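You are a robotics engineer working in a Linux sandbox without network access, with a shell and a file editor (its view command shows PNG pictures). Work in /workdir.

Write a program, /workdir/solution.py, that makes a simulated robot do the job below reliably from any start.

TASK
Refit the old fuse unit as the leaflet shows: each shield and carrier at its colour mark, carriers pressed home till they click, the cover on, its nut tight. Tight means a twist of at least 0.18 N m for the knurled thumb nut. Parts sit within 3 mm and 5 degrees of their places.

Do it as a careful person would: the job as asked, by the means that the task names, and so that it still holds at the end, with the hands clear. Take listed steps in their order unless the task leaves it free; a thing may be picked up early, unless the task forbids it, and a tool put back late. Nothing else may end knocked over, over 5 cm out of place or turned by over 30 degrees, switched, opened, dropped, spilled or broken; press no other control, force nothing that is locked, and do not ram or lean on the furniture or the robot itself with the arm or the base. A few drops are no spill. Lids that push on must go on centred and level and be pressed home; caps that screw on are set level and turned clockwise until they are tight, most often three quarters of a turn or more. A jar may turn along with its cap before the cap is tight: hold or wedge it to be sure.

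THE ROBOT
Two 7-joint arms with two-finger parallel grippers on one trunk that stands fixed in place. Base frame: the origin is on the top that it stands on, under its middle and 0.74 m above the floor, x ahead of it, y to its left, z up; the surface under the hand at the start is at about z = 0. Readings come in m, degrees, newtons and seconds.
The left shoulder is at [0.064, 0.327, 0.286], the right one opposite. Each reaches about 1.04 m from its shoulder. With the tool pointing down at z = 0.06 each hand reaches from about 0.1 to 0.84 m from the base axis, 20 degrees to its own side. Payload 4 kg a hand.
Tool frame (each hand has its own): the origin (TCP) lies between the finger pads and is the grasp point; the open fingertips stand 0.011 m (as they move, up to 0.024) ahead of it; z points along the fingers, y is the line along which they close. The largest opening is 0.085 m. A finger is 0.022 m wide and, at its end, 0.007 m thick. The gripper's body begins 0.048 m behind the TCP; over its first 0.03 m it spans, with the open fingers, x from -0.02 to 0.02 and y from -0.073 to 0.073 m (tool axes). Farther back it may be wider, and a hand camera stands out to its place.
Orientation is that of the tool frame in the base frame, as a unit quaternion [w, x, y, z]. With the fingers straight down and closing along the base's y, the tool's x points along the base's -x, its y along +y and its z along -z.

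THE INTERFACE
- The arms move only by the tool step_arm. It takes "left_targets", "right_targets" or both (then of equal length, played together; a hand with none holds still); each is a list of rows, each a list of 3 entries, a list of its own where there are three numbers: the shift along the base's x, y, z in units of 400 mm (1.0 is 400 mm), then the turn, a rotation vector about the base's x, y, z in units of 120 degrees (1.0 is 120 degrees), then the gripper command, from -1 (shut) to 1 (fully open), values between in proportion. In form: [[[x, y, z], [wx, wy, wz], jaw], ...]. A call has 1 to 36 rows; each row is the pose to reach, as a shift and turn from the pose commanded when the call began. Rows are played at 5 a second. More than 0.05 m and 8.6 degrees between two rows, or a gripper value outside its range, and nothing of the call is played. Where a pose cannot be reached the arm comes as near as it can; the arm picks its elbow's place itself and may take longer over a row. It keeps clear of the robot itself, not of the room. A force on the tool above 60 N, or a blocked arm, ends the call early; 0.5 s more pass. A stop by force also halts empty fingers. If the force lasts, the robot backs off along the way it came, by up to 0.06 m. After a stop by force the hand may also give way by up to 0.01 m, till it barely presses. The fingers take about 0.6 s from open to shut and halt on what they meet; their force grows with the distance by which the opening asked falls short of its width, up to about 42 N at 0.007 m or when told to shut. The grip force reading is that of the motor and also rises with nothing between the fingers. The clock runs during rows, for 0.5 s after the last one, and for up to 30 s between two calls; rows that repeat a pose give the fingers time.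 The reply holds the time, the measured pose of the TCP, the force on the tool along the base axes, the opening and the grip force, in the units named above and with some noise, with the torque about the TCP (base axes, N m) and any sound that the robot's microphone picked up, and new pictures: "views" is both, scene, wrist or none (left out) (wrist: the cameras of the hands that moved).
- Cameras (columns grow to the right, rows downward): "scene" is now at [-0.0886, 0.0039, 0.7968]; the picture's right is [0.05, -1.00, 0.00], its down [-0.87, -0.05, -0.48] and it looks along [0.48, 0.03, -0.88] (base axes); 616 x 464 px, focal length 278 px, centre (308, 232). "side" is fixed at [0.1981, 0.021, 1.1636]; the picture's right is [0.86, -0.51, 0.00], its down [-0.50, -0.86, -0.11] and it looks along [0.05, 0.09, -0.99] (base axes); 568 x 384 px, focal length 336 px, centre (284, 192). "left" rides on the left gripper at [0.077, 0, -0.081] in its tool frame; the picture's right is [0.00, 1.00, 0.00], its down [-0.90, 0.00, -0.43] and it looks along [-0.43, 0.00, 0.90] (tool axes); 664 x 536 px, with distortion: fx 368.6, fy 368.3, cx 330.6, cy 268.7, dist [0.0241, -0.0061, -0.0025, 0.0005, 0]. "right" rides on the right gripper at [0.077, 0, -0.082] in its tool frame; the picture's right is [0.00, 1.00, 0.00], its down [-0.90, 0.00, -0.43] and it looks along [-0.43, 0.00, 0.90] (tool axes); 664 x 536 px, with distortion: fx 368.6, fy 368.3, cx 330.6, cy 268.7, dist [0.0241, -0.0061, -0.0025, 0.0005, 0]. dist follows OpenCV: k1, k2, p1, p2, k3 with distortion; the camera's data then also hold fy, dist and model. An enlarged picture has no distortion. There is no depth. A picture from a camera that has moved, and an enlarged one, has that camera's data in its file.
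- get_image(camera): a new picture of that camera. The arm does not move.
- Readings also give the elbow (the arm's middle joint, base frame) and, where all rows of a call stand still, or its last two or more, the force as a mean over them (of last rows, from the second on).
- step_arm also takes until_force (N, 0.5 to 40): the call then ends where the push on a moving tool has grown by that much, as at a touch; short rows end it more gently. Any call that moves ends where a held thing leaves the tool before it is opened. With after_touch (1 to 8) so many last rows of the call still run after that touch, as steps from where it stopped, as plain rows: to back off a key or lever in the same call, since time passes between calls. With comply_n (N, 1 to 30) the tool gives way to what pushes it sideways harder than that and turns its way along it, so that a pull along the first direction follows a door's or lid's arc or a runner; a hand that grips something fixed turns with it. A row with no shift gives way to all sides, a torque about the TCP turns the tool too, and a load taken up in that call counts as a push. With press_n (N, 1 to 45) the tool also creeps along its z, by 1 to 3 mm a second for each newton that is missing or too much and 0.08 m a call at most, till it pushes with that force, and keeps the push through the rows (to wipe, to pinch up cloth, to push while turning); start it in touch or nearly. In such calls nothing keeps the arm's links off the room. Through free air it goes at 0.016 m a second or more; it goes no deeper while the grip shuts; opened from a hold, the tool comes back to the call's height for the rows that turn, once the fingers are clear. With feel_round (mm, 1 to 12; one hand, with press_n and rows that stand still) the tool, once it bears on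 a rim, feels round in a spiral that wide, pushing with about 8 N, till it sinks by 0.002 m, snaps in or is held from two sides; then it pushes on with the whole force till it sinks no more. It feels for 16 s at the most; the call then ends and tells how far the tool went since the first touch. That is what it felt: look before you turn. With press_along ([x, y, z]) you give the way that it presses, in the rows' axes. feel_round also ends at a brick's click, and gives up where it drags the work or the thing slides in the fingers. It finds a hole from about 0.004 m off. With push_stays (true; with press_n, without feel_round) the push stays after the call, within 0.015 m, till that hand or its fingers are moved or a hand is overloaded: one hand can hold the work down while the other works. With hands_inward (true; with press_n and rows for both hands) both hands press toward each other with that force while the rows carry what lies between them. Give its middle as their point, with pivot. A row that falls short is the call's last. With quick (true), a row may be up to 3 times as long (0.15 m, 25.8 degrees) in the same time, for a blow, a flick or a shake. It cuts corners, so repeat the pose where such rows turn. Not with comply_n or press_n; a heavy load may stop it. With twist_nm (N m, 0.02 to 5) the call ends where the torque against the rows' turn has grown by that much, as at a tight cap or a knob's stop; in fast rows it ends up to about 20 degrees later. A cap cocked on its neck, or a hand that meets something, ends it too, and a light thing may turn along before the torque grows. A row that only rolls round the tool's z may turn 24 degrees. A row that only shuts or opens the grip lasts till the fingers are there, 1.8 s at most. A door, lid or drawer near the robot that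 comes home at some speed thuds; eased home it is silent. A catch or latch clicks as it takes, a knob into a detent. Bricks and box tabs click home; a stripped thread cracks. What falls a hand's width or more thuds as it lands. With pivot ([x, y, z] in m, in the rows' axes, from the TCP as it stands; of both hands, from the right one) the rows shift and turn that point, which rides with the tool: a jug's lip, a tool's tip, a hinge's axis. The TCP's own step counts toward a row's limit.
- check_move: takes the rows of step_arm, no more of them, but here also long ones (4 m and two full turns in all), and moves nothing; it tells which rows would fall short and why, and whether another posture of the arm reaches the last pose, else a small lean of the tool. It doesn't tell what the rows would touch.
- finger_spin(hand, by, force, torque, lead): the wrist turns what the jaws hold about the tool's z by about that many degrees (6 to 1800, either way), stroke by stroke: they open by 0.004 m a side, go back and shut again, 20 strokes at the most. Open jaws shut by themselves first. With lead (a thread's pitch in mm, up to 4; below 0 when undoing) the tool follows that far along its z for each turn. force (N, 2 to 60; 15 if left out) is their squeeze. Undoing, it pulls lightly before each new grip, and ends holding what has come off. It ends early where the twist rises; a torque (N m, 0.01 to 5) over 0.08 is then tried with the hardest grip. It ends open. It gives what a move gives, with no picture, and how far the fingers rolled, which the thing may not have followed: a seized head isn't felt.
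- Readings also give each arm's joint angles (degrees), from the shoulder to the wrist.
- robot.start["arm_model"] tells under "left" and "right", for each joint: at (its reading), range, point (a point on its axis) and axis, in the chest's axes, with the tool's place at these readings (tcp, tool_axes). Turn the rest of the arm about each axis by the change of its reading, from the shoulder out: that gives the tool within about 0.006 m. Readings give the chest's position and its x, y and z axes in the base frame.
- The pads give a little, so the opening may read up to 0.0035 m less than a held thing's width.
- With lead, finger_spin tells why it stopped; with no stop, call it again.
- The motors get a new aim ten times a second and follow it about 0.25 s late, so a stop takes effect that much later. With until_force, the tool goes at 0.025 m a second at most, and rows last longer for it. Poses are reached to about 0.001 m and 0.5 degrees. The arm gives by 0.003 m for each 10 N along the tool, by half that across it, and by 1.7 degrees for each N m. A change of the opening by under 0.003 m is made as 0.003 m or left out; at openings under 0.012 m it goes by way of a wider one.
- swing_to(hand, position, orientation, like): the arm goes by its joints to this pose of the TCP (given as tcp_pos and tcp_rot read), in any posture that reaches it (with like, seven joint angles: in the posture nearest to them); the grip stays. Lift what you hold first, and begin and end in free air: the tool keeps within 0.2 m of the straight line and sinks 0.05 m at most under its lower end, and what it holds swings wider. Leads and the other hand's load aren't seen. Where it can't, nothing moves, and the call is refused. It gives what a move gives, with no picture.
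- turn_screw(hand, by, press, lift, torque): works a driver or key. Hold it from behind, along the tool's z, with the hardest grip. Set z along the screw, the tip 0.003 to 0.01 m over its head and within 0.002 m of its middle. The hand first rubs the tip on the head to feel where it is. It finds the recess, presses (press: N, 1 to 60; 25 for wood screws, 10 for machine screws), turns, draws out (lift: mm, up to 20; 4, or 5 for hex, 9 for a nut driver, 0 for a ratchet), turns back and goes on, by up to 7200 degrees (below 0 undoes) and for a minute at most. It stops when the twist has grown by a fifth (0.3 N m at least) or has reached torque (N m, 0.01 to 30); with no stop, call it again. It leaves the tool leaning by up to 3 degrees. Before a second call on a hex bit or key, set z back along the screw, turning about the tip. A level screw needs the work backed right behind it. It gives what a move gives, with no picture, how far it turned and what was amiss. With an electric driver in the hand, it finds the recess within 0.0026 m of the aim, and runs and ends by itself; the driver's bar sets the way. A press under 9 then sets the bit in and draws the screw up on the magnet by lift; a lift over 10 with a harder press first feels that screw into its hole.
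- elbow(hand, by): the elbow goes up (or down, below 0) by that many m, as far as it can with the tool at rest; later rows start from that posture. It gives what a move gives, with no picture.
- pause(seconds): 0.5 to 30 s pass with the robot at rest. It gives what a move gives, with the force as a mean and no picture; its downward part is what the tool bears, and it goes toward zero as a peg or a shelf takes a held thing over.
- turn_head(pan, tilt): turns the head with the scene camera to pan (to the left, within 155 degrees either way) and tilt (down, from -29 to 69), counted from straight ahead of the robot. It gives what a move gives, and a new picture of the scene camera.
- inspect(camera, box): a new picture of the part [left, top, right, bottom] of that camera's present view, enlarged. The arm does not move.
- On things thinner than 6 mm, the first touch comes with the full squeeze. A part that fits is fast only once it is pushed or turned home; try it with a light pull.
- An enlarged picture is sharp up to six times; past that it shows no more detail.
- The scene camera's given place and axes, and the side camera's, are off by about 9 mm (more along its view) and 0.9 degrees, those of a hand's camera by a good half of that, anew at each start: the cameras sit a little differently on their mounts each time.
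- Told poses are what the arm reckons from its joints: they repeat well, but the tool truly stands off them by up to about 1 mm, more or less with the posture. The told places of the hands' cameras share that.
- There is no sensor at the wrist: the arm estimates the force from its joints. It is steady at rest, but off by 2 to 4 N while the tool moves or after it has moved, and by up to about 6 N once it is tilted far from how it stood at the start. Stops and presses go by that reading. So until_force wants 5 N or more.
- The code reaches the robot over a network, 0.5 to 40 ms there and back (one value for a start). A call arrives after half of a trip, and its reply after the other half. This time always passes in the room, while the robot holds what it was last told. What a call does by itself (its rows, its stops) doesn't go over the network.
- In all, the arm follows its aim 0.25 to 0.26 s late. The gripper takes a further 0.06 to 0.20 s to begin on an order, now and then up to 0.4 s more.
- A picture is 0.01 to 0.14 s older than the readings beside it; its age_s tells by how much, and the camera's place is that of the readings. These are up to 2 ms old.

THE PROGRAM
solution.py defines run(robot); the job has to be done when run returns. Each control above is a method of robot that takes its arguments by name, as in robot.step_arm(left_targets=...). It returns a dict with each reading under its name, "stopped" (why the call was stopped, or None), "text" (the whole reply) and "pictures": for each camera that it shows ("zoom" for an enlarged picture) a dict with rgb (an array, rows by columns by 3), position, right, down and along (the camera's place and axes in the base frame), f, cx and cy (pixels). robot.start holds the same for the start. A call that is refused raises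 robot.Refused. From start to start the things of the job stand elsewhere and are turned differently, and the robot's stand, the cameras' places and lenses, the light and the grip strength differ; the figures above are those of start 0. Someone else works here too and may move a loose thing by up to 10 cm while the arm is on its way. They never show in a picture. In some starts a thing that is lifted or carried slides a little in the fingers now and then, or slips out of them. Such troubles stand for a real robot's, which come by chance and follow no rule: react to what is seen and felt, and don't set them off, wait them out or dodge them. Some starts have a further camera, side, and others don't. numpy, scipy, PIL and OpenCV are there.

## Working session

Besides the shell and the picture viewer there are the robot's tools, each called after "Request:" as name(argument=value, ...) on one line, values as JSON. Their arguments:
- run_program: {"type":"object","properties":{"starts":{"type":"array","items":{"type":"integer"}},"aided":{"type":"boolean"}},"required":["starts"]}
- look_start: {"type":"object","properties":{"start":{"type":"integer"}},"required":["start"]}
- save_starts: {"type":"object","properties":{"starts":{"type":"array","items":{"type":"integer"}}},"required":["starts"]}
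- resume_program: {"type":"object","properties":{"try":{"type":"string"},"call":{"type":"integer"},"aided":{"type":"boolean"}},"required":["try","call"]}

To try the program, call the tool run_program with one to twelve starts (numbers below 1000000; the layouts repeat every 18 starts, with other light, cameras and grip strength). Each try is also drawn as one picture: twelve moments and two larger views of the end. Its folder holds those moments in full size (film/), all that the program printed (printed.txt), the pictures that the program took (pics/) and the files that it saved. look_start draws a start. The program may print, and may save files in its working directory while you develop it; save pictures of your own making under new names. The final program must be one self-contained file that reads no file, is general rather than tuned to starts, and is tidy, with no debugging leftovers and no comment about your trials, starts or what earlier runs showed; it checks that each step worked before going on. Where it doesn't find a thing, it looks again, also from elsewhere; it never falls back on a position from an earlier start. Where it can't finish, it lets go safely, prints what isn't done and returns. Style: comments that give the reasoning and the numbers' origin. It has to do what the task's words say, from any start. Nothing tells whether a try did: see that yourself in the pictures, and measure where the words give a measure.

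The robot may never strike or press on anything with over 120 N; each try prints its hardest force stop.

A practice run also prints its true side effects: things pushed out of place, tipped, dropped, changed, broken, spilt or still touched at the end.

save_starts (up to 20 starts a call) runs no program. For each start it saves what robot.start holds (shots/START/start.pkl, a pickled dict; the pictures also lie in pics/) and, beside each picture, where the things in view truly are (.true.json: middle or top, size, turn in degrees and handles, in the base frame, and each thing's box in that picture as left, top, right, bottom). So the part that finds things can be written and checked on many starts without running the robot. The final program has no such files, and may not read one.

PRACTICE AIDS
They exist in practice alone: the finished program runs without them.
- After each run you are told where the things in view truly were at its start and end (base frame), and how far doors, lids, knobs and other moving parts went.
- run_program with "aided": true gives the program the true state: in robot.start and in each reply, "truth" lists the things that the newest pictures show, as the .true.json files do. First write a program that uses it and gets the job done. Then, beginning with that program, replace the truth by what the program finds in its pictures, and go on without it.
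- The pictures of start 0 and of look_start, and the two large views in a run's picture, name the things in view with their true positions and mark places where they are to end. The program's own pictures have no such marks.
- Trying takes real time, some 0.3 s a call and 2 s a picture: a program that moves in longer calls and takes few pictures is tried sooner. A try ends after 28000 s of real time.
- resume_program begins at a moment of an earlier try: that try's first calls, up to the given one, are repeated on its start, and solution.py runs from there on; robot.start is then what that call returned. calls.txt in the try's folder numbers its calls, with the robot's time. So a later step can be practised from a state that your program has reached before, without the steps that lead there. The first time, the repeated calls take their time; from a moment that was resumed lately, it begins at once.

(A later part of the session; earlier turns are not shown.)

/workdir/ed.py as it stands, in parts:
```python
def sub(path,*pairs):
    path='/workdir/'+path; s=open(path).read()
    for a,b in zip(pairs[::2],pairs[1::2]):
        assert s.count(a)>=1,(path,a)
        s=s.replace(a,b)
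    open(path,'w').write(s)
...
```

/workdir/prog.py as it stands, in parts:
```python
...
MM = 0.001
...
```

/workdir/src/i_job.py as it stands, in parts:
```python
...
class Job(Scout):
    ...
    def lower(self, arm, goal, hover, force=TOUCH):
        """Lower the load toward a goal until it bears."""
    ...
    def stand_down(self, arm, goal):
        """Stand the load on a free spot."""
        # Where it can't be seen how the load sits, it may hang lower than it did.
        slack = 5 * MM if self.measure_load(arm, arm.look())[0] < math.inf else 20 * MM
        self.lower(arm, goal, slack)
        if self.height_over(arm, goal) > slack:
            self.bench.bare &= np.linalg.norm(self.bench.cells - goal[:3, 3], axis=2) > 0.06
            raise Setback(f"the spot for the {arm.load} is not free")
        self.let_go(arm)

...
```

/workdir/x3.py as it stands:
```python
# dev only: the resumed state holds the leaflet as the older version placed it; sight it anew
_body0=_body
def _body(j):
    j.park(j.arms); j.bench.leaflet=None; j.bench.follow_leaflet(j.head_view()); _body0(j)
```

```bash
cd /workdir && cat runs/038_start31/printed.txt | cut -c1-200; grep -c DROP runs/038_start31/log.txt; cat lg.sh; ./lg.sh 38 31 "red shield has slid" 30 70 | cut -c1-220
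```

```text
t822 c415 Trying again: the red shield has slid in the fingers
t836 c425 Trying again: the spot for the red shield is not free
t849 c436 Trying again: the spot for the red shield is not free
t915 c480 The end
6
#!/bin/bash
# lg.sh run start pattern before after : log excerpt
grep -v "study [0-9.]*s *$" runs/$(printf %03d $1)_start$2/log.txt | grep -v "glance lf" | grep -B${4:-6} -A${5:-3} -E "$3" | cut -c1-${W:-190}
   unit [0.2 0.1 0.6] [-0.1 -0.   0. ]
   stopped: in row 3 (right hand): the force on the tool changed by as much as was asked step_arm c 365
   lower gap 6.0 off [-0.5 -0.4  6. ] [0.  0.2 0.1] F [-2.2 -2.1  8.4] t 733.7
   stopped: in row 6 (right hand): it sank and bears again, or is held from two sides step_arm c 367
   call {'press_n': 8, 'feel_round': 3} z 69.2-> [ 294.9 -101.5   65.8] [ 0.2 -2.2  0.9] [ 44.  28.  -1. 126.   2.  27.  44.] ['the right tool went since the first touch: [-0.0005, -0.0003, 
[s106 c368 t742]   load blue shield shift [-0.6  0.   1.2] [ 0.   8.9 -0. ] share 0.88 3 w 0.052
[s107 c370 t744]   load blue shield shift [ 0.7 -0.   0.6] [ 0.  -7.1 -0. ] share 0.99 3 w 0.052
   unit [ 0.3 -0.1  0.5] [-0.1 -0.   0. ]
   stopped: in row 4 (right hand): the force on the tool changed by as much as was asked step_arm c 376
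   lower gap 4.6 off [-1.1 -0.1  4.6] [-0.2  0.3  0. ] F [-2.7 -1.8  7.9] t 754.3
   stopped: in row 6 (right hand): it sank and bears again, or is held from two sides step_arm c 378
   call {'press_n': 8, 'feel_round': 3} z 69.5-> [ 293.4 -101.6   66.8] [ 1.2 -1.6  2. ] [ 48.  27.   1. 128.   7.  25.  36.] ['the right tool went since the first touch: [-0.0022, -0.0011, 
[s108 c379 t764]   load blue shield shift [-0.   0.  -0.1] [ 0.  -0.7 -0. ] share 0.89 3 w 0.052
[s109 c381 t766]   load blue shield shift [ 0.1 -0.  -0. ] [ 0.  -0.1 -0. ] share 0.96 3 w 0.052
   unit [0.  0.2 0.5] [-0.1  0.   0. ]
   stopped: in row 4 (right hand): the force on the tool changed by as much as was asked step_arm c 387
   lower gap 4.1 off [-0.5 -0.1  4.1] [-0.1  0.1  0.1] F [-1.8 -2.4  8.9] t 776.0
   stopped: in row 6 (right hand): it sank and bears again, or is held from two sides step_arm c 389
   call {'press_n': 8, 'feel_round': 3} z 69.0-> [ 294.9 -102.6   65.5] [-1.9 -0.4  2.5] [ 43.  27.  -2. 128.   5.  25.  40.] ['the right tool went since the first touch: [-0.0011, -0.0015, 
   let go right [-23.1  -0.3   3.2]
[s110 c392 t788]   check [ 1.   0.1 -0.3] [-0. -0. -0.] 0.98
   PRESS shield -0.1
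[s111 c397 t797] === advance red shield
   plan rd.shF(368,58,6|0.83) right FINAL lean 0 w52 o66 flaw0.0 0.2s
[s113 c401 t801] study 0.4s .coF(427,154,20|0.22) rd.shF(365,58,6|0.46)
peek [368.   57.8   6. ]
[s114 c403 t804] study 0.4s .coF(426,154,20|0.64) rd.shF(365,59,6|0.82)
   plan rd.shF(365,59,6|0.82) right FINAL lean 0 w52 o66 flaw0.0 0.2s
[s115 c411 t817]   taken red shield shift [0. 0. 0.] [0. 0. 0.] share 0.38 3 w 0.052
[s117 c415 t822]   load red shield shift [-0.3 -0.2 -5.4] [ -0.  -27.9   0. ] share 0.76 151 w 0.052
Trying again: the red shield has slid in the fingers
[s119 c418 t826]   load red shield shift [-0.2  0.1 -0.1] [-0.  -2.8 -0. ] share 0.81 3 w 0.052
   stopped: in row 3 (right hand): the force on the tool changed by as much as was asked step_arm c 424
   lower gap 5.4 off [-0.5  0.2  5.4] [-0.1 -0.2  0. ] F [-1.5 -3.6  7.5] t 835.6
Trying again: the spot for the red shield is not free
[s121 c429 t839]   load red shield shift [ 0.1  0.2 -0.1] [-0.  -0.4 -0. ] share 0.84 3 w 0.052
   stopped: in row 3 (right hand): the force on the tool changed by as much as was asked step_arm c 435
   lower gap 5.6 off [-0.  -0.4  5.6] [0.  0.  0.1] F [-0.2 -4.6  9.2] t 848.8
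Trying again: the spot for the red shield is not free
   stopped: in row 4 (right hand): the held thing left the tool step_arm c 437
quiet: the red shield left the fingers
peek [177.9 139.1   0. ]
[s122 c439 t854] study 0.4s .coF(427,154,20|0.62) rd.shF(210,76,6|1.00)
[s124 c444 t864] study 0.3s .coF(428,155,19|0.76) rd.shF(210,76,6|1.00)
[s125 c445 t864] study 0.3s rd.shF(210,76,6|1.00)
[s126 c446 t864] study 1.0s .hoF(307,-460,8|0.59) .coF(428,155,19|0.40) rd.caS(164,-348,11|0.65) rd.shF(210,76,6|1.00) we.caF(348,-460,33|0.72) yw.caF(348,-406,33|0.73)
[s127 c447 t864] study 0.9s .hoF(307,-460,8|0.57) rd.caS(164,-348,11|0.90) rd.shF(210,76,6|1.00)
[s128 c448 t864] study 1.0s .hoF(307,-460,8|0.79) rd.caS(164,-348,11|0.71) be.caF(348,-513,33|0.71) we.caF(348,-460,33|0.72) yw.caF(348,-406,33|0.72)
[s129 c449 t864] study 0.9s .hoF(307,-460,8|0.80) rd.caS(164,-348,11|0.91)
[s130 c449 t864] === advance red shield
   plan rd.shF(210,76,6|1.00) left FINAL lean 0 w52 o74 flaw0.0 0.2s
[s132 c454 t879] study 0.3s rd.shF(209,76,6|1.00)
   plan rd.shF(209,76,6|1.00) left FINAL lean 0 w52 o74 flaw0.0 0.2s
[s133 c461 t889]   taken red shield shift [ 0.1  0.  -0. ] [ 0.  0. -0.] share 1.0 3 w 0.052
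[s135 c465 t893]   load red shield shift [-0.2 -0.   0.2] [-0.  0.  0.] share 0.85 3 w 0.052
   unit [ 0.2  0.1 -0.5] [0.1 0.1 0.1]
   lower gap 0.6 off [-0.3 -0.2  0.6] [0.3 0.2 0. ] F [-0.1  1.8  7.3] t 903.4
   let go left [-65.5   0.2   2.2]
[s136 c475 t906]   check [ 0.4  0.2 -0.5] [-0.   0.   0.1] 0.8
   PRESS shield 0.3
The end []
```

View /workdir/runs/038_start31/film.png

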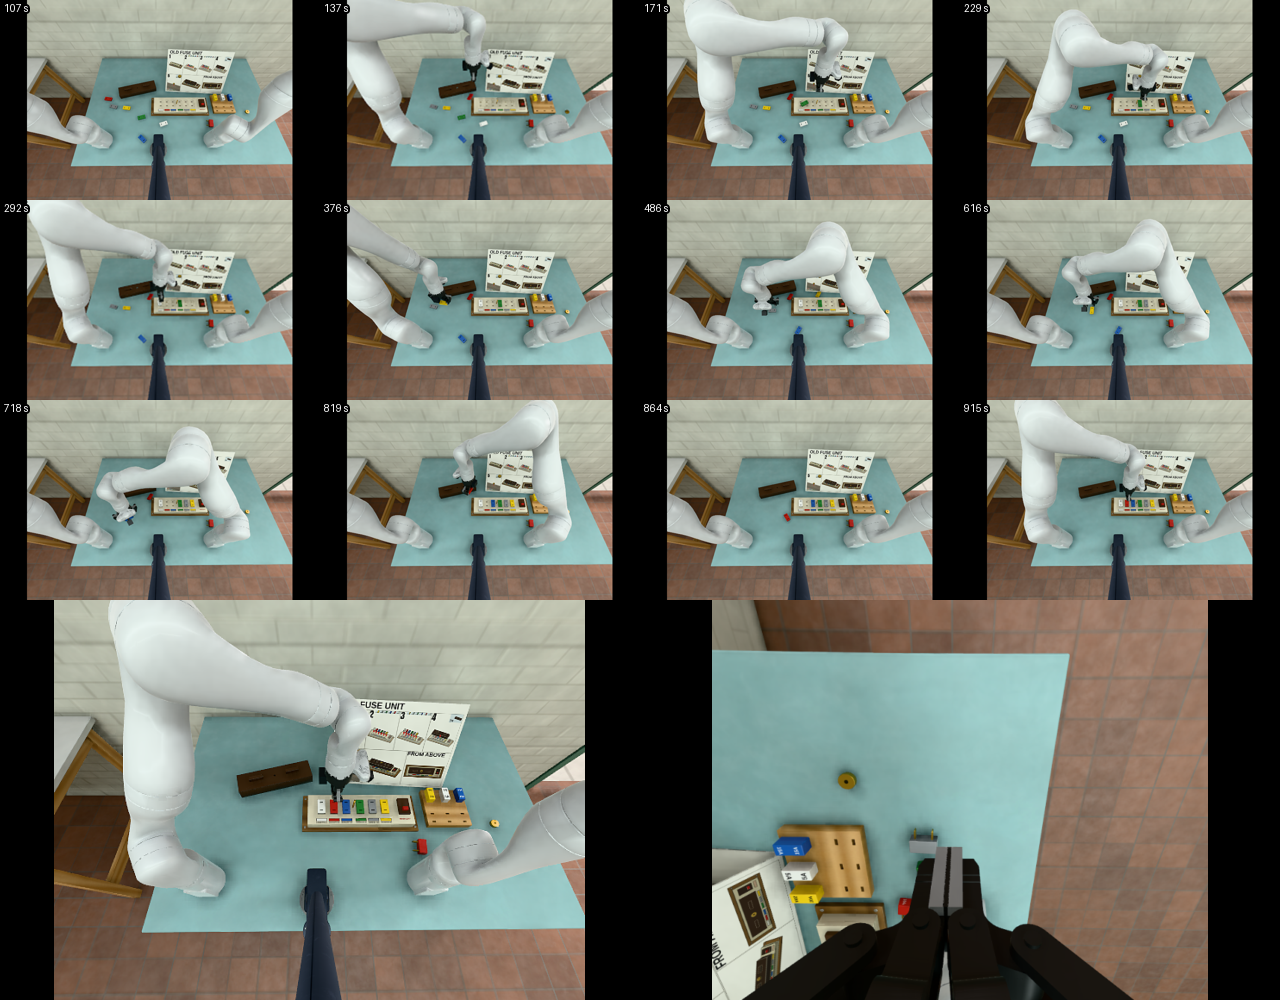

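```bash
cd /workdir && ./lg.sh 38 31 "c 365" 24 2 | cut -c1-200; grep -E "DROP|plan |lower gap" runs/038_start31/log.txt | cut -c1-130 | head -70
```

```text
[s92 c304 t638]   load yellow shield shift [ 0.2  0.  -0.3] [-0.  -0.3  0. ] share 1.0 3 w 0.052
   unit [ 0.  -0.5  0.1] [ 0.  -0.   0.1]
   stopped: in row 4 (right hand): the force on the tool changed by as much as was asked step_arm c 310
   lower gap 4.7 off [ 0.4 -0.5  4.7] [-0.2 -0.1 -0.2] F [-0.9 -0.7  5.9] t 648.6
   stopped: in row 6 (right hand): it sank and bears again, or is held from two sides step_arm c 312
   call {'press_n': 8, 'feel_round': 3} z 67.4-> [ 295.2 -233.4   63.3] [-0.8  0.1  1.9] [ 21.  23.  -1. 140.   0.  17.  68.] ['the right tool went since the first touch: [-0.0007, -0.0013, 
   let go right [109.   -0.4   2.7]
[s93 c315 t658]   check [ 0.9  0.2 -0.4] [-0.  -0.1 -0.1] 0.99
   PRESS shield -0.2
[s94 c320 t667] === advance blue shield
   plan be.shF(120,-1,6|0.99) right stage [180. 180.   6.] lean 30 w52 o74 flaw0.0 0.4s
[s96 c324 t674] study 0.3s be.shF(120,-0,6|0.84)
   plan be.shF(120,-0,6|0.84) right stage [180. 180.   6.] lean 30 w52 o74 flaw0.0 0.4s
[s97 c331 t685]   taken blue shield shift [-0.9  0.   0.1] [ 0.1 -1.8 -0.1] share 1.0 3 w 0.052
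[s99 c335 t689]   load blue shield shift [ 0.  -0.1  0.3] [-0.  -1.7  0. ] share 0.81 3 w 0.052
   lower gap 0.2 off [0.6 0.4 0.2] [ 0.1 -0.   0.1] F [-2.  -2.4  8.7] t 699.1
   let go right [-305.7 -115.1  -35.7]
[s100 c344 t702] === advance blue shield
   plan be.shF(180,181,6|0.84) right FINAL lean 0 w52 o74 flaw0.0 0.1s
[s102 c348 t707] study 0.3s be.shF(180,180,6|0.99)
   plan be.shF(180,180,6|0.99) right FINAL lean 0 w52 o74 flaw0.0 0.1s
[s103 c355 t717]   taken blue shield shift [ 0.3  0.  -0.5] [-0.  -0.3  0. ] share 1.0 3 w 0.052
[s105 c359 t724]   load blue shield shift [ 0.3  0.  -0.3] [ 0. -0. -0.] share 0.97 3 w 0.052
   unit [0.2 0.1 0.6] [-0.1 -0.   0. ]
   stopped: in row 3 (right hand): the force on the tool changed by as much as was asked step_arm c 365
   lower gap 6.0 off [-0.5 -0.4  6. ] [0.  0.2 0.1] F [-2.2 -2.1  8.4] t 733.7
   stopped: in row 6 (right hand): it sank and bears again, or is held from two sides step_arm c 367
   plan rd.shF(352,363,6|1.00) left FINAL lean 0 w52 o74 flaw0.0 0.1s
   plan rd.shF(352,363,6|0.99) left FINAL lean 0 w52 o74 flaw0.0 0.1s
DROP red shield [-151.7   62.2   73.7]
   plan gn.shF(210,112,6|0.97) left FINAL lean 0 w52 o74 flaw0.0 0.2s
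   plan gn.shF(210,113,6|0.98) left FINAL lean 0 w52 o74 flaw0.0 0.2s
DROP green shield [-20.   -7.   73.8]
   plan gn.shF(294,-43,48|0.71) left FINAL lean 0 w52 o74 flaw0.0 0.2s
   plan gn.shF(294,-43,48|0.88) left FINAL lean 0 w52 o74 flaw0.0 0.2s
   lower gap 3.8 off [-1.8 -0.3  3.8] [-0.3  0.5  0.1] F [1.5 0.3 7.8] t 208.5
   plan we.shF(165,-35,6|0.95) left FINAL lean 0 w52 o74 flaw0.0 0.2s
   plan we.shF(164,-34,6|0.91) left FINAL lean 0 w52 o74 flaw0.0 0.2s
DROP white shield [-106.9  -28.7   66.8]
   plan we.shF(305,-8,44|0.77) left stage [580. 140.   6.] lean 0 w26 o48 flaw0.7 0.6s
   plan we.shF(304,-8,48|0.94) left FINAL lean 0 w52 o74 flaw0.0 0.1s
   lower gap 4.6 off [-1.7 -1.2  4.6] [ 0.   0.2 -0. ] F [-0.9 -0.6  9.4] t 312.9
   plan yw.shF(279,222,6|1.00) left FINAL lean 0 w52 o74 flaw0.0 0.2s
   plan yw.shF(279,222,6|1.00) left FINAL lean 0 w52 o74 flaw0.0 0.2s
DROP yellow shield [34.4 43.6 77.5]
   plan be.shF(68,98,6|1.00) right FINAL lean 0 w52 o74 flaw1.0 0.2s
   plan be.shF(69,100,6|1.00) right FINAL lean 0 w52 o74 flaw0.0 0.1s
DROP blue shield [-131.2  -82.7   59.5]
   plan gy.shF(290,315,6|0.90) right FINAL lean 0 w52 o74 flaw0.0 0.2s
   plan gy.shF(290,315,6|0.88) right FINAL lean 0 w52 o74 flaw0.0 0.2s
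DROP grey shield [-7.5 50.2 90.3]
   plan gy.shF(381,-86,6|0.77) right stage [260. 180.   6.] lean 10 w52 o66 flaw1.6 0.7s
   plan gy.shF(382,-85,6|0.63) right stage [260. 180.   6.] lean 10 w52 o60 flaw1.0 0.7s
   lower gap 0.8 off [-0.1 -0.4  0.8] [ 0.4  0.3 -0. ] F [-2.7 -2.9  8.4] t 482.3
   plan gy.shF(260,180,7|0.63) right FINAL lean 0 w52 o74 flaw0.0 0.1s
   plan gy.shF(260,180,6|0.76) right FINAL lean 0 w52 o74 flaw0.0 0.2s
   lower gap 4.5 off [-0.2 -0.4  4.5] [-0.   0.1  0. ] F [-0.3 -2.1  6.2] t 521.9
   plan yw.shF(386,-151,6|0.56) right stage [260. 180.   6.] lean 0 w26 o34 flaw0.0 0.6s
   plan yw.shF(385,-147,6|0.73) right stage [260. 180.   6.] lean 0 w26 o40 flaw0.0 0.7s
   lower gap 0.0 off [ 0.2 -0.6  0. ] [-0.1  0.2  0.1] F [ 0.  -4.3  9.7] t 613.0
   plan yw.shF(261,180,6|0.73) right FINAL lean 0 w52 o74 flaw0.0 0.1s
   plan yw.shF(261,183,6|1.00) right FINAL lean 0 w52 o74 flaw0.0 0.1s
   lower gap 4.7 off [ 0.4 -0.5  4.7] [-0.2 -0.1 -0.2] F [-0.9 -0.7  5.9] t 648.6
   plan be.shF(120,-1,6|0.99) right stage [180. 180.   6.] lean 30 w52 o74 flaw0.0 0.4s
   plan be.shF(120,-0,6|0.84) right stage [180. 180.   6.] lean 30 w52 o74 flaw0.0 0.4s
   lower gap 0.2 off [0.6 0.4 0.2] [ 0.1 -0.   0.1] F [-2.  -2.4  8.7] t 699.1
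   plan be.shF(180,181,6|0.84) right FINAL lean 0 w52 o74 flaw0.0 0.1s
   plan be.shF(180,180,6|0.99) right FINAL lean 0 w52 o74 flaw0.0 0.1s
   lower gap 6.0 off [-0.5 -0.4  6. ] [0.  0.2 0.1] F [-2.2 -2.1  8.4] t 733.7
   lower gap 4.6 off [-1.1 -0.1  4.6] [-0.2  0.3  0. ] F [-2.7 -1.8  7.9] t 754.3
   lower gap 4.1 off [-0.5 -0.1  4.1] [-0.1  0.1  0.1] F [-1.8 -2.4  8.9] t 776.0
   plan rd.shF(368,58,6|0.83) right FINAL lean 0 w52 o66 flaw0.0 0.2s
   plan rd.shF(365,59,6|0.82) right FINAL lean 0 w52 o66 flaw0.0 0.2s
   lower gap 5.4 off [-0.5  0.2  5.4] [-0.1 -0.2  0. ] F [-1.5 -3.6  7.5] t 835.6
   lower gap 5.6 off [-0.  -0.4  5.6] [0.  0.  0.1] F [-0.2 -4.6  9.2] t 848.8
   plan rd.shF(210,76,6|1.00) left FINAL lean 0 w52 o74 flaw0.0 0.2s
   plan rd.shF(209,76,6|1.00) left FINAL lean 0 w52 o74 flaw0.0 0.2s
   lower gap 0.6 off [-0.3 -0.2  0.6] [0.3 0.2 0. ] F [-0.1  1.8  7.3] t 903.4
```

```bash
cd /workdir && for s in 30 31 32 33 34 35 36 37 38 39 40 41; do echo -n "$s: "; awk '/=== advance/{k=$NF} /plan .*FINAL/{f=1} /plan .*stage/{f=0} /lower gap/{if(f&&k=="shield")printf "%s ",$3}' runs/028_start$s/log.txt; echo; done; grep -E "lower gap|check|unit \[" runs/028_start31/log.txt | head -20 | cut -c1-140
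```

```text
30: 0.7 -0.1 0.2 0.1 0.2 0.2 
31: 2.5 0.6 0.5 1.0 4.5 3.5 
32: 0.7 0.1 0.4 0.3 0.3 0.2 
33: -0.0 0.4 -0.2 -0.0 0.3 0.7 
34: 0.5 0.4 4.3 4.4 3.9 1.0 
35: 0.3 -0.0 -0.0 -0.0 0.5 -0.0 
36: 0.4 0.2 0.2 0.1 0.1 0.3 
37: -0.1 -0.2 -0.3 -0.3 0.0 0.1 
38: 0.4 0.8 0.8 0.3 0.6 1.2 
39: 0.1 0.5 0.2 0.7 0.1 0.1 
40: 0.4 -0.1 0.8 0.1 2.7 0.2 
41: 0.4 0.3 0.7 0.5 0.4 0.5 
calib left 3 [ 2.7  1.2 -3.5] [-5.4  4.1  2.8] unit [ 295.5 -125.1   42. ] -89.75 t 39.1
calib right 3 [ 5.  -4.1 -0.8] [ 2.1 -2.3 -3.7] unit [ 295.5 -125.    42. ] -89.98 t 69.8
   unit [-0. -0.  0.] [-0.  0.  0.]
   lower gap 2.5 off [-0.4 -0.2  2.5] [0.3 0.2 0.2] F [-1.7 -1.6  8.5] t 144.0
[s25 c70 t154]   check [ 0.3 -0.5  0.2] [-0.1 -0.1  0.1] 0.93
   unit [-0.1 -0.   0.1] [ 0.  -0.   0.1]
   lower gap 0.6 off [-0.4 -0.3  0.6] [-0.2  0.2  0. ] F [-3.7 -1.2 10.4] t 193.8
[s32 c100 t197]   check [-0.4  0.2  0.2] [-0.   0.  -0.1] 0.95
   unit [-0.2 -0.3  0.3] [0. 0. 0.]
   lower gap 0.5 off [0.4 0.1 0.5] [-0.2  0.1 -0.1] F [-1.1 -1.4  7.5] t 235.9
[s39 c131 t239]   check [-0.3 -0.3  0. ] [-0.  -0.1 -0.3] 0.9
   unit [-0.2 -0.3  0.1] [0. 0. 0.]
   lower gap 1.0 off [-0.2 -0.1  1. ] [-0.1  0.3  0.1] F [-0.6 -1.5  9. ] t 279.6
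[s46 c161 t283]   check [ 0.  -0.2 -0.3] [-0.   0.  -0.1] 0.78
   unit [-0.5  0.   0.1] [0.1 0.  0.1]
   lower gap 4.5 off [-0.2 -1.   4.5] [-0.6 -0.3  0.2] F [-2.  -1.2  7.5] t 325.9
[s53 c193 t339]   check [0.2 0.2 0.9] [ 0.   0.1 -0.2] 0.86
   unit [0.6 0.4 0. ] [0.  0.  0.3]
   lower gap 3.5 off [ 0.  -0.3  3.5] [-0.2  0.1 -0.2] F [-1.3  1.9  7.1] t 386.8
[s60 c226 t398]   check [-0.3 -0.6 -0.4] [-0.   0.1  0.1] 0.97
```

```bash
cd /workdir && export OMP_NUM_THREADS=1 OPENBLAS_NUM_THREADS=1 && python3 - <<'E'
from ed import *
sub('src/i_job.py','''        # Where it can't be seen how the load sits, it may hang lower than it did.
        slack = 5 * MM if''','''        # Anything in its way is 12 mm thick or more. Where it can't be seen how the load sits, it may hang lower.
        slack = 8 * MM if''')
E
python3 build.py snap.py dev.py res.py x2.py x3.py; grep -n "BOARD =\|CASE =\|^HOLDER\|^SHIELD\|^NUT" src/b_models.py
```

```text
99:SHIELD = Kind("shield", [box((-13, 13), (-26, 26), (-6, 6))], (FLAT, ON_SIDE, ON_END),
109:NUT = Kind("nut", [post(13, (-5.25, 5.25)), post(7.8, (-9.75, -5.25))], (FLAT, ON_END),
111:HOLDER = Kind("holder", [box((-75, 75), (-70, 70), (-11, 11))])
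153:CASE = box((-154, 204.5), (-61.5, 47.5), (-30, 0))
154:BOARD = box((-172, 222), (-77, 63), (-42, -30))
```

Request:
resume_program(try="runs/028_start32", call=262, aided=true)

```text
start 32: the program ran to its end; ended at 3052 s after 1439 calls; force stops 0; side effects: none; picture: runs/039_start32/film.png
truly, at the start (base frame, m): fuse shield middle [0.158, 0.332, 0.006], turned 44.0 degrees; fuse shield middle [0.365, 0.576, 0.006], turned 132.0 degrees; fuse shield middle [0.198, 0.452, 0.006], turned 34.0 degrees; fuse shield middle [0.301, 0.388, 0.006], turned -23.0 degrees; fuse shield middle [0.263, 0.566, 0.006], turned -91.0 degrees; fuse shield middle [0.371, 0.493, 0.006], turned -87.0 degrees; fuse cover middle [0.507, 0.493, 0.029], turned 103.0 degrees; fuse carrier middle [0.389, -0.135, 0.026], turned -76.0 degrees; fuse carrier middle [0.154, 0.003, 0.011], turned -120.0 degrees; fuse carrier middle [0.402, -0.187, 0.026], turned -76.0 degrees; fuse carrier middle [0.054, -0.115, 0.011], turned -71.0 degrees; fuse carrier middle [0.086, -0.221, 0.011], turned 46.0 degrees; fuse carrier middle [0.376, -0.084, 0.026], turned -76.0 degrees; knurled thumb nut middle [0.251, -0.322, 0.008], turned -27.0 degrees; fuse unit leaflet middle [0.599, 0.06, 0.133], turned -79.0 degrees; carrier holder middle [0.35, -0.146, 0.011], turned -76.0 degrees
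truly, at the end (base frame, m): fuse shield middle [0.295, 0.283, 0.044], turned 90.0 degrees; fuse shield middle [0.295, 0.241, 0.044], turned 90.0 degrees; fuse shield middle [0.295, 0.2, 0.044], turned 90.0 degrees; fuse shield middle [0.295, 0.151, 0.044], turned -90.0 degrees; fuse shield middle [0.295, 0.109, 0.044], turned 90.0 degrees; fuse shield middle [0.295, 0.067, 0.044], turned -90.0 degrees; fuse cover middle [0.507, 0.493, 0.029], turned 103.0 degrees; fuse carrier middle [0.426, 0.142, 0.011], turned -128.0 degrees; fuse carrier middle [0.475, 0.145, 0.022], turned 11.0 degrees; fuse carrier middle [0.295, 0.2, 0.054], turned -90.0 degrees; fuse carrier middle [0.295, 0.151, 0.054], turned 90.0 degrees; fuse carrier middle [0.295, 0.109, 0.054], turned 90.0 degrees; fuse carrier middle [0.376, -0.022, 0.025], turned 44.0 degrees; knurled thumb nut middle [0.251, -0.322, 0.008], turned -27.0 degrees; fuse unit leaflet middle [0.6, 0.06, 0.133], turned -79.0 degrees; carrier holder middle [0.349, -0.145, 0.011], turned -75.0 degrees
t825 c238 Trying again: the red carrier is nowhere to be seen
t926 c290 Trying again: the red carrier is nowhere to be seen
t1024 c341 Trying again: the red carrier is nowhere to be seen
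t1269 c485 Trying again: the red carrier is nowhere to be seen
t1282 c491 Trying again: the fingers met something by the white carrier
t1500 c602 Trying again: no way to take the yellow carrier
t1591 c656 Trying again: the green carrier gets no nearer to its seat
t1833 c798 Trying again: the red carrier is nowhere to be seen
t1863 c814 Trying again: the fingers met something by the white carrier
t1964 c867 Trying again: the yellow carrier is nowhere to be seen
t2067 c918 Trying again: no way to take the yellow carrier
t2240 c1013 Trying again: the yellow carrier is nowhere to be seen
t2355 c1068 Trying again: the yellow carrier is nowhere to be seen
t2469 c1123 Trying again: the red carrier is nowhere to be seen
t2496 c1139 Trying again: the fingers met something by the white carrier
t2592 c1191 Trying again: the yellow carrier is nowhere to be seen
t2692 c1243 Trying again: the red carrier is nowhere to be seen
t2723 c1260 Trying again: the fingers met something by the white carrier
t2825 c1313 Trying again: the yellow carrier is nowhere to be seen
t2926 c1367 Trying again: the red carrier is nowhere to be seen
t2952 c1382 Trying again: the fingers met something by the white carrier
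t3052 c1436 Trying again: no way to take the yellow carrier
t3052 c1436 The end
```

```bash
cd /workdir && export OMP_NUM_THREADS=1 OPENBLAS_NUM_THREADS=1 && grep -E "DROP" runs/039_start32/log.txt; ./lg.sh 39 32 "met something by the white" 8 1 | head -12; ./lg.sh 39 32 "no way to take the yellow" 6 0 | head -8; cat dv.py | head -40
```

```text
DROP grey carrier [132.2  86.5  84.6]
DROP yellow carrier [175.5  41.3  95. ]
DROP white carrier [-68.9  42.5 107.2]
DROP red carrier [ 3.9 73.7 98.8]
DROP blue carrier [ 45.9  54.6 108.8]
DROP green carrier [ 74.1 -14.9  93.7]
peek [294.2 175.3  42. ]
[s176 c485 t1269] study 1.3s rd.shF(295,241,44|0.93) gn.caS(151,208,11|0.98) we.caS(432,149,11|0.85)
Trying again: the red carrier is nowhere to be seen
[s177 c485 t1269] === advance white carrier
   plan we.caS(432,149,11|0.85) left stage [300. 500.  11.] lean 0 w48 o70 flaw0.0 0.6s
[s179 c489 t1277] study 1.2s gy.caE(424,51,24|0.63) we.caS(432,149,11|0.85)
   plan we.caS(432,149,11|0.85) left stage [300. 500.  11.] lean 0 w48 o70 flaw0.0 0.6s
   stopped: in row 3 (left hand): the force on the tool changed by as much as was asked step_arm c 491
Trying again: the fingers met something by the white carrier
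[s180 c492 t1284] === advance grey carrier
--
[s282 c805 t1843] study 0.9s .hoF(350,-149,9|0.28) rd.shF(294,242,44|0.79) yw.shF(295,68,44|1.00)
[s213 c596 t1483] study 0.3s .hoF(349,-144,10|1.00) be.caS(473,49,11|0.45)
peek [506.6 493.5  19.1]
[s214 c600 t1494] study 0.5s .coF(506,493,20|0.93) rd.shF(294,241,44|0.50)
peek [294.2 175.3  42. ]
[s215 c602 t1500] study 1.3s rd.shF(295,241,44|0.92) gn.caS(151,208,11|0.98) we.caS(432,149,11|0.87)
[s216 c602 t1500] NO PLAN yw.caS(367,-12,11|0.00) 0s
Trying again: no way to take the yellow carrier
--
# offline helpers
import pickle,json,glob,numpy as np,cv2,subprocess,time,sys
subprocess.run(['python3','-c',"import glob;open('/workdir/prog.py','w').write(''.join(open(f).read() for f in sorted(glob.glob('/workdir/src/*.py'))))"])
from prog import *
np.set_printoptions(precision=2,suppress=True,linewidth=200)
def load(p): return pickle.load(open(p,'rb'))
def shot(s): return load(f'/workdir/shots/{s}/start.pkl')
PAL=np.array([(0,0,0),(90,0,90),(120,90,60),(90,140,140),(50,80,80),(255,255,255),(255,200,255),(230,150,70),(90,50,20),(255,0,0),(255,255,0),(0,200,0),(0,0,255)],np.uint8)
def bgr(v): return np.clip(v.image,0,255).astype(np.uint8)[:,:,::-1].copy()
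def cls(c): return PAL[c][:,:,::-1].copy()
def sheet(ims,cols,out='v/a.png',sc=1):
    H=max(i.shape[0] for i in ims); W=max(i.shape[1] for i in ims)
    T=np.zeros((H*((len(ims)+cols-1)//cols),W*cols,3),np.uint8)
    for k,i in enumerate(ims): T[k//cols*H:k//cols*H+i.shape[0],k%cols*W:k%cols*W+i.shape[1]]=i
    if sc!=1: T=cv2.resize(T,None,fx=sc,fy=sc,interpolation=cv2.INTER_AREA if sc<1 else cv2.INTER_CUBIC)
    cv2.imwrite(out,T)
def truth(s):
    th={}
    for f in sorted(glob.glob(f'/workdir/shots/{s%18}/pics/*.true.json')+glob.glob(f'/workdir/shots/{s%18+18}/pics/*.true.json')):
        for t in json.load(open(f))['things']: th.setdefault((t['name'],tuple(np.round(t['centre'],3))),t)
    return list(th.values())
def truth(s):
    th={}
    for f in sorted(glob.glob(f'/workdir/shots/{s}/pics/*.true.json')):
        for t in json.load(open(f))['things']: th.setdefault((t['name'],tuple(np.round(t['centre'],3))),t)
    return list(th.values())
```

```bash
cd /workdir && export OMP_NUM_THREADS=1 OPENBLAS_NUM_THREADS=1 && python3 sv.py 39 32 179 213 && sed -n 1,150p src/b_models.py && sed -n 1,257p src/d_sight.py
```

```text
179 gy.caE(424,51,24|0.63) we.caS(432,149,11|0.85)
213 .hoF(349,-144,10|1.00) be.caS(473,49,11|0.45)


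# ---------------------------------------------------------------------------- shapes
# Sizes are in millimetres and were measured in calibrated pictures and by touch.

# A point on an edge: its direction, the normals of the two faces that meet there, the way
# to its darker side if that is known, whether it shows even when both faces are in view,
# and the radius to which it is rounded.
EDGE = np.dtype([("point", float, 3), ("along", float, 3), ("faces", float, (2, 3)),
                 ("dark", float, 3), ("crease", bool), ("rounding", float)])


def edge(start, end, faces, dark=(0, 0, 0), crease=True, rounding=0.0):
    """Points along one edge, clear of its corners; long edges get them more thinly."""
    length = np.linalg.norm(end - start)
    count = max(1, round(2.5 * math.sqrt(length / MM)) - 3)
    shares = np.arange(1, count + 1)[:, None] / (count + 1)
    points = np.zeros(count, EDGE)
    points["point"], points["along"] = start + shares * (end - start), (end - start) / length
    points["faces"], points["dark"], points["crease"], points["rounding"] = faces, dark, crease, rounding
    return points


def moved_edges(edges, pose):
    edges = edges.copy()
    for name in ("point", "along", "faces", "dark"):
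        edges[name] = edges[name] @ pose[:3, :3].T
    edges["point"] += pose[:3, 3]
    return edges


def solid_edges(solid, rounding=0.0):
    """A solid's edges. The points of a rounded edge lie on the axis of its rounding."""
    low, high = np.split(solid.grown(-rounding).corners, 2)
    axis = solid.pose[:3, 2]
    sides = normed(np.cross(np.roll(low, -1, 0) - low, axis))
    return np.concatenate([edge(start, end, (sides[i - 1], face), crease=sharp and not rounding, rounding=rounding)
                           for i in range(len(low)) for start, end, face, sharp in (
                               (low[i - 1], low[i], -axis, True), (high[i - 1], high[i], axis, True),
                               (low[i], high[i], sides[i], not solid.cylinder))])


def patch_edges(solid, face=1):
    """The rim of a hole or of a printed patch on a solid's top (1) or bottom (-1): dark inside."""
    rim = np.split(solid.corners, 2)[face > 0]
    axis = solid.pose[:3, 2]
    return np.concatenate([edge(start, end, (face * axis,) * 2, normed(np.cross(axis, end - start)))
                           for start, end in zip(np.roll(rim, 1, 0), rim)])


# The ways in which a box can lie.
FLAT, OVER = frame(), frame(turn=(0, math.pi, 0))
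ON_SIDE, ON_END = frame(turn=(0, math.pi / 2, 0)), frame(turn=(math.pi / 2, 0, 0))


@dataclass(eq=False)
class Kind:
    """A kind of loose thing. Its z is up when it is fitted, and it is gripped along its y."""
    name: str
    solids: list                 # its body first, round the origin
    rests: tuple = (FLAT,)       # the ways in which it can lie
    holes: list = field(default_factory=list)
    rounding: float = 0.0        # of its body's edges
    reversible: bool = False     # the same when turned over
    grip_depth: float = 0.0      # how far the fingertips go below the body's middle
    seat_height: float = 0.0     # of the body's middle over the unit's face, when fitted
    bears: float = 0.0           # how high over its seat it rests when it has just been put in
    misses: float = 0.0          # and how high if it has missed its way in

    @cached_property
    def edges(self):
        return np.concatenate([solid_edges(self.solids[0], self.rounding), *map(solid_edges, self.solids[1:])]
                              + [patch_edges(hole, face) for hole in self.holes for face in (1, -1)])

    @cached_property
    def cores(self):
        """Its solids, shrunk so that they hide its far edges and not its near ones."""
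        return [solid.grown(-0.4 * MM - (solid is self.solids[0]) * self.rounding / 2) for solid in self.solids]

    @cached_property
    def corners(self):
        return np.vstack([solid.corners for solid in self.solids])

    @property
    def half(self):
        return self.solids[0].half

    def lowest(self, pose):
        return carried(pose, self.corners)[:, 2].min()

    def resting(self, turn, x, y, level):
        """The pose of such a thing when it stands turned like this on a surface at this level."""
        pose = frame((x, y, 0))
        pose[:3, :3] = turn[:3, :3]
        return raised(pose, level - self.lowest(pose))


BLADE_SPOTS = (-15, 15)
SHIELD = Kind("shield", [box((-13, 13), (-26, 26), (-6, 6))], (FLAT, ON_SIDE, ON_END),
              [box((-5.5, 5.5), (y - 1.75, y + 1.75), (-6, 6)) for y in BLADE_SPOTS], 1.3 * MM, reversible=True,
              grip_depth=1.3 * MM, seat_height=2 * MM, misses=4 * MM)
CARRIER = Kind("carrier", [box((-11, 11), (-24, 24), (-13, 13))]
               + [box((-5, 5), (y - 1.3, y + 1.3), (-31, -13)) for y in BLADE_SPOTS],
               (FLAT, ON_SIDE, OVER, ON_END), rounding=2.1 * MM,
               grip_depth=6 * MM, seat_height=21 * MM, bears=6 * MM, misses=18 * MM)
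COVER = Kind("cover", [box((-135, 135), (-37, 37), (-21.5, 21.5))]
             + [box((x - 25, x + 25), (-7, 7), (21.5, 36.5)) for x in (-67, 67)],
             holes=[post(3.5, (18, 21.5))], seat_height=21.5 * MM, misses=10.4 * MM)
NUT = Kind("nut", [post(13, (-5.25, 5.25)), post(7.8, (-9.75, -5.25))], (FLAT, ON_END),
           [post(3.3, (-9.75, 5.25))], grip_depth=6 * MM, seat_height=52.8 * MM, bears=6 * MM, misses=8.9 * MM)
HOLDER = Kind("holder", [box((-75, 75), (-70, 70), (-11, 11))])


def name_of(kind, colour):
    return f"{colour} {kind.name}".strip()


@dataclass(eq=False)
class Thing:
    """A loose thing as it was last seen."""
    kind: Kind
    colour: str
    pose: np.ndarray
    match: float = 0.0           # how well the picture bore it out, from 0 to 1
    grain: float = MM            # the size of a pixel on it
    seated: bool = False
    shades: tuple = ()           # of a white or grey part: how white each view found it

    def __str__(self):
        return name_of(self.kind, self.colour)

    @property
    def place(self):
        return self.pose[:3, 3]

    @property
    def trust(self):
        return self.match / math.sqrt(self.grain)

    def solids(self, margin=0.0):
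        return placed(self.kind.solids, self.pose, margin)

    def add_shades(self, shades):
        """A shadow can make white look grey, so all views of a pale part have a say."""
        self.shades += shades
        if self.shades:
            self.colour = "white" if np.mean(self.shades) > 0 else "grey"


# The unit. Its frame stands on its face at the foot of the stud, x toward the main switch.


# ---------------------------------------------------------------------------- pictures

# Colour classes. FITTED (a part in its seat) and SUPPORT (what a part may lie on) are painted in later.
UNKNOWN, FITTED, SUPPORT, TEAL, SHADE, PALE, CREAM, WOOD, BROWN, RED, YELLOW, GREEN, BLUE = range(13)
HUES = {RED: "red", YELLOW: "yellow", GREEN: "green", BLUE: "blue"}


def camera_pose(picture):
    """The told pose of a camera: x to the picture's right, y down it, z along the view."""
    return frame_of(picture["position"], picture["right"], picture["along"])


def fill(canvas, outline, value):
    if len(outline):
        cv2.fillConvexPoly(canvas, np.rint(outline * 8).astype(np.int32), value, shift=3)


@dataclass(eq=False)
class Camera:
    """A pinhole camera."""
    pose: np.ndarray
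    lens: np.ndarray
    size: tuple

    @property
    def eye(self):
        return self.pose[:3, 3]

    def project(self, local):
        """Pixels of points given in the camera's frame."""
        return (local / np.maximum(local[..., 2:], 1 * MM)) @ self.lens[:2].T

    def pixels(self, points):
        return self.project((points - self.eye) @ self.pose[:3, :3])

    def inside(self, pixels, border=0):
        return ((pixels >= border) & (pixels <= np.subtract(self.size, 1 + border))).all(-1)

    def ground(self, pixel, height):
        """Where a pixel's ray passes a height."""
        ray = self.pose[:3, :3] @ np.linalg.solve(self.lens, [*pixel, 1])
        return self.eye + ray * (height - self.eye[2]) / min(ray[2], -0.01)

    def grain(self, point):
        """The size of a pixel at a point."""
        return max((point - self.eye) @ self.pose[:3, 2], 0.02) / self.lens[0, 0]

    def sample(self, layer, points):
        """A layer of the picture's size, read where these points show; zero out of view."""
        pixels = self.pixels(points)
        nearest = np.clip(np.rint(pixels), 0, np.subtract(self.size, 1)).astype(int)
        return layer[nearest[..., 1], nearest[..., 0]] * self.inside(pixels)

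    def hull(self, corners):
        """The outline of a convex body in the picture, cut off 15 mm before the lens."""
        local = (corners - self.eye) @ self.pose[:3, :3]
        ahead = local[:, 2] > 15 * MM
        if not ahead.any():
            return np.zeros((0, 2), np.float32)
        if not ahead.all():
            front = local[ahead, None]
            spans = local[~ahead] - front
            local = np.vstack([local[ahead], *(front + spans * (15 * MM - front[..., 2:]) / spans[..., 2:])])
        return cv2.convexHull(self.project(local).astype(np.float32))[:, 0]

    def steep(self, angle):
        """The pixels whose rays are within this angle of straight down."""
        columns, rows = np.meshgrid(*map(np.arange, self.size))
        rays = normed(np.dstack([columns, rows, np.ones_like(rows)]) @ inverse(self.lens).T)
        return rays @ self.pose[2, :3] < -math.cos(angle)

    def silhouette(self, solids):
        """The pixels that the solids cover; the camera's own housing is left out."""
        mask = np.zeros(self.size[::-1], np.uint8)
        for solid in solids:
            if solid.distance(self.eye) > 0:
                fill(mask, self.hull(solid.corners), 1)
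        return mask > 0

    def top_view(self, layer, middle, half_width, grain):
        """A camera at the same eye that looks straight down on a square, and the layer as it sees it.

        In its picture a thing keeps its shape when it is shifted on the table, so one drawing
        of the thing can be slid over the picture.
        """
        size = 2 * round(half_width / grain)
        focal = (self.eye[2] - middle[2]) / grain
        camera = Camera(frame_of(self.eye, (1, 0, 0), -UP), np.diag([focal, focal, 1.0]), (size, size))
        camera.lens[:2, 2] = size / 2 - camera.pixels(middle)
        warp = self.lens @ self.pose[:3, :3].T @ camera.pose[:3, :3] @ inverse(camera.lens)
        return camera, cv2.warpPerspective(layer, warp, camera.size,
                                           flags=cv2.INTER_NEAREST | cv2.WARP_INVERSE_MAP)


class View(Camera):
    """A picture without lens distortion, and the camera that took it."""

    def __init__(self, picture, correction=None):
        lens = np.array([[picture["f"], 0, picture["cx"]],
                         [0, picture.get("fy", picture["f"]), picture["cy"]], [0, 0, 1]], float)
        self.image = np.asarray(picture["rgb"], np.float32)
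        self.told = camera_pose(picture)
        super().__init__(self.told if correction is None else self.told @ correction,
                         lens, self.image.shape[1::-1])
        if picture.get("dist") is not None:
            maps = cv2.initUndistortRectifyMap(lens, np.array(picture["dist"], float), None,
                                               lens, self.size, cv2.CV_32FC1)
            self.image = cv2.remap(self.image, *maps, cv2.INTER_CUBIC, borderMode=cv2.BORDER_REPLICATE)

    @cached_property
    def tints(self):
        """Log ratios red/green and blue/green, and log brightness, each less the table's own.

        The table is the one large teal surface. Measuring against it takes out the camera's
        colour cast and exposure; what is colourless then reads about 0.24 in the first ratio.
        """
        smooth = np.maximum(cv2.GaussianBlur(self.image, (0, 0), 0.7), 0)
        red, green, blue = np.log(smooth + 4).transpose(2, 0, 1)
        tints = np.dstack([red - green, blue - green, green])
        teal = tints[(np.abs(tints[..., 0] + 0.3) < 0.18) & (np.abs(tints[..., 1]) < 0.16) & (green > 4.2)]
        return tints - (np.median(teal, 0) if len(teal) > 2000 else np.float32([-0.24, 0, 5.2]))

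    @cached_property
    def classes(self):
        """Each pixel's colour class. The limits lie midway between the things' measured tints."""
        red, blue, light = self.tints.transpose(2, 0, 1)
        strength = np.hypot(red - 0.24, blue)
        hue = np.degrees(np.arctan2(-blue, red - 0.24))
        warm = (strength > 0.36) & (hue > -25) & (hue < 120)
        rules = [(UNKNOWN, light + np.maximum(np.maximum(red - 0.24, blue), 0) < -1.5),
                 (BLUE, (blue > 0.25) & (red < 0)), (GREEN, (blue < -0.2) & (red < 0.05)),
                 (RED, (red > 1.1) | (warm & (hue < 22))), (BROWN, warm & (light < -0.9)),
                 (YELLOW, warm & (hue > 72) & (strength > 0.5)), (WOOD, warm),
                 (CREAM, (red > 0.12) & (blue < -0.1)), (PALE, red > 0.12),
                 # Lit by the table alone, the sides of a grey part look just like the table in shadow.
                 (SHADE, (np.abs(blue) < 0.25) & (light < -0.4)), (TEAL, np.abs(blue) < 0.25)]
        return np.select([rule for _, rule in rules], [name for name, _ in rules], UNKNOWN).astype(np.uint8)

    @cached_property
    def table(self):
        return np.isin(self.classes, (TEAL, SHADE))


def slide(camera, evidence, patches):
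    """Slide a drawing over the evidence in a top view: the best score, and its shift in pixels.

    The drawing is made of solids, each painted over the last with its weights for the layers
    of the evidence.
    """
    outlines = [camera.hull(solid.corners) for solid, _ in patches]
    corner = np.floor(np.vstack(outlines).min(0))
    width, height = np.ceil(np.vstack(outlines).max(0) - corner).astype(int) + 1
    if max(width, height) > min(camera.size):
        return -np.inf, np.zeros(2)
    drawing = np.zeros((height, width, evidence.shape[2]), np.float32)
    for outline, (_, weights) in zip(outlines, patches):
        fill(drawing, outline - corner, weights)
    _, score, _, spot = cv2.minMaxLoc(cv2.matchTemplate(evidence, drawing, cv2.TM_CCORR))
    return score, spot - corner


def best_pose(camera, evidence, patches, poses):
    """Slide a drawing in each of these poses: the best score, and the pose that it was slid to."""
    slides = [(*slide(camera, evidence, [(solid.at(pose), weights) for solid, weights in patches]), pose)
              for pose in poses]
    score, shift, pose = max(slides, key=lambda found: found[0])
    place = pose[:3, 3]
    return score, frame(camera.ground(camera.pixels(place) + shift, place[2]) - place) @ pose


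def layers(classes, *tables):
    """Layers of evidence: for each table, the worth that it gives to each pixel's class."""
    return np.dstack([np.float32([table.get(name, 0) for name in range(BLUE + 1)])[classes]
                      for table in tables])


def find_edges(view, edges, pose, reach, screens):
    """Look for a model's edges within `reach` pixels across where they should show.

    Gives the model points, the directions of the search, how far along those directions the
    edges lie in the picture, and how plain each is, from 0 to 1.
    """
    rays = normed(carried(inverse(pose), view.eye) - edges["point"])
    facing = np.einsum("nfi,ni->nf", edges["faces"], rays)
    # A crease beside a face seen nearly edge-on would be mistaken for the outline next to it.
    seen = (facing.max(1) > 0) & ((facing.min(1) <= 0) | (edges["crease"] & (facing.min(1) > 0.3)))
    # A rounded edge shows where the ray grazes it.
    grazing = normed(np.cross(rays, edges["along"]))
    grazing *= np.sign((grazing * edges["faces"].sum(1)).sum(1))[:, None]
    own = edges["point"] + edges["rounding"][:, None] * grazing
    points = carried(pose, own)
    seen &= view.inside(view.pixels(points), reach + 3)
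    for solid in screens:
        seen &= ~solid.hides(view.eye, points)
    edges, own, points = edges[seen], own[seen], points[seen]
    if not len(edges):
        return own, np.zeros((0, 2)), np.zeros(0), np.zeros(0)
    pixels = view.pixels(points)
    along, dark = (view.pixels(points + edges[key] @ pose[:3, :3].T * MM) - pixels for key in ("along", "dark"))
    along = normed(along)
    across = along[:, ::-1] * [1, -1]
    steps = np.arange(-2 * reach - 3, 2 * reach + 4) / 2
    lines = pixels[:, None] + across[:, None] * steps[:, None]
    profile = sum(cv2.remap(view.image, (lines + side * along[:, None]).astype(np.float32), None,
                            cv2.INTER_LINEAR) for side in (-1.2, 0, 1.2)) / 3
    change = profile[:, 4:] - profile[:, :-4]
    brighter = change.mean(2)
    # A change of colour counts for more than one of brightness, which a shadow also gives.
    strength = np.linalg.norm(2 * (change - brighter[..., None]) + brighter[..., None], axis=2)
    strength *= brighter * (dark * across).sum(1)[:, None] <= 0
    before, middle, after, steps = strength[:, :-2], strength[:, 1:-1], strength[:, 2:], steps[3:-3]
    peaks = middle * (middle >= before) * (middle > after)
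    pick = np.arange(len(edges)), np.argmax(np.sqrt(peaks) * np.exp(-(steps / reach) ** 2), 1)
    fine = (before - after)[pick] / np.minimum((before + after - 2 * middle)[pick], -1e-3) / 4
    found = (pixels * across).sum(1) + steps[pick[1]] + np.clip(fine, -0.5, 0.5)
    # Grain alone gives peaks of up to about 8 grey levels.
    return own, across, found, np.clip((peaks[pick] - 8) / 25, 0, 1)


def fit_edges(view, edges, pose, spread, screens, axes=np.eye(4)):
    """The pose, near this one, in which a model's edges lie best on those in a view.

    `spread` tells how far it may be off, along and about the given axes; screens(pose) gives
    the solids that may hide edges. Also gives the share of the edges that fit in the end.
    """
    local = inverse(axes) @ pose
    values = np.zeros(6)
    wide = int(np.clip(1.5 * spread[:3].max() / view.grain(pose[:3, 3]), 4, 10))
    for reach in (wide, wide, 3, 3):
        points, across, found, plain = find_edges(view, edges, pose, reach, screens(pose))

        def misses(guess):
            return (view.pixels(carried(axes @ nudged(local, guess), points)) * across).sum(1) - found

        miss = misses(values)
        slopes = np.column_stack([(misses(values + step) - miss) / 0.01 for step in np.diag(spread * 0.01)])
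        change = np.zeros(6)
        for tolerance in (reach / 2, reach / 3, reach / 4):
            # Points on one edge err together, so each counts as if good to 1 pixel only.
            weights = plain / (1 + ((miss + slopes @ change) / tolerance) ** 2)
            change = -np.linalg.solve(slopes.T * weights @ slopes + np.eye(6),
                                      slopes.T * weights @ miss + values / spread)
        values = values + change * spread
        pose = axes @ nudged(local, values)
    hits = np.minimum(2 * plain, 1) * (np.abs(misses(values)) < 1.2)
    return pose, hits.sum() / max(len(hits), 20)


def nudged(pose, values):
    """A pose shifted along, and turned about, the axes of the frame that it is given in."""
    return frame(pose[:3, 3] + values[:3], values[3:6]) @ frame(-pose[:3, 3]) @ pose


def spread_of(shift, turn):
    return np.append(np.multiply(shift, MM), np.multiply(turn, DEG))
```

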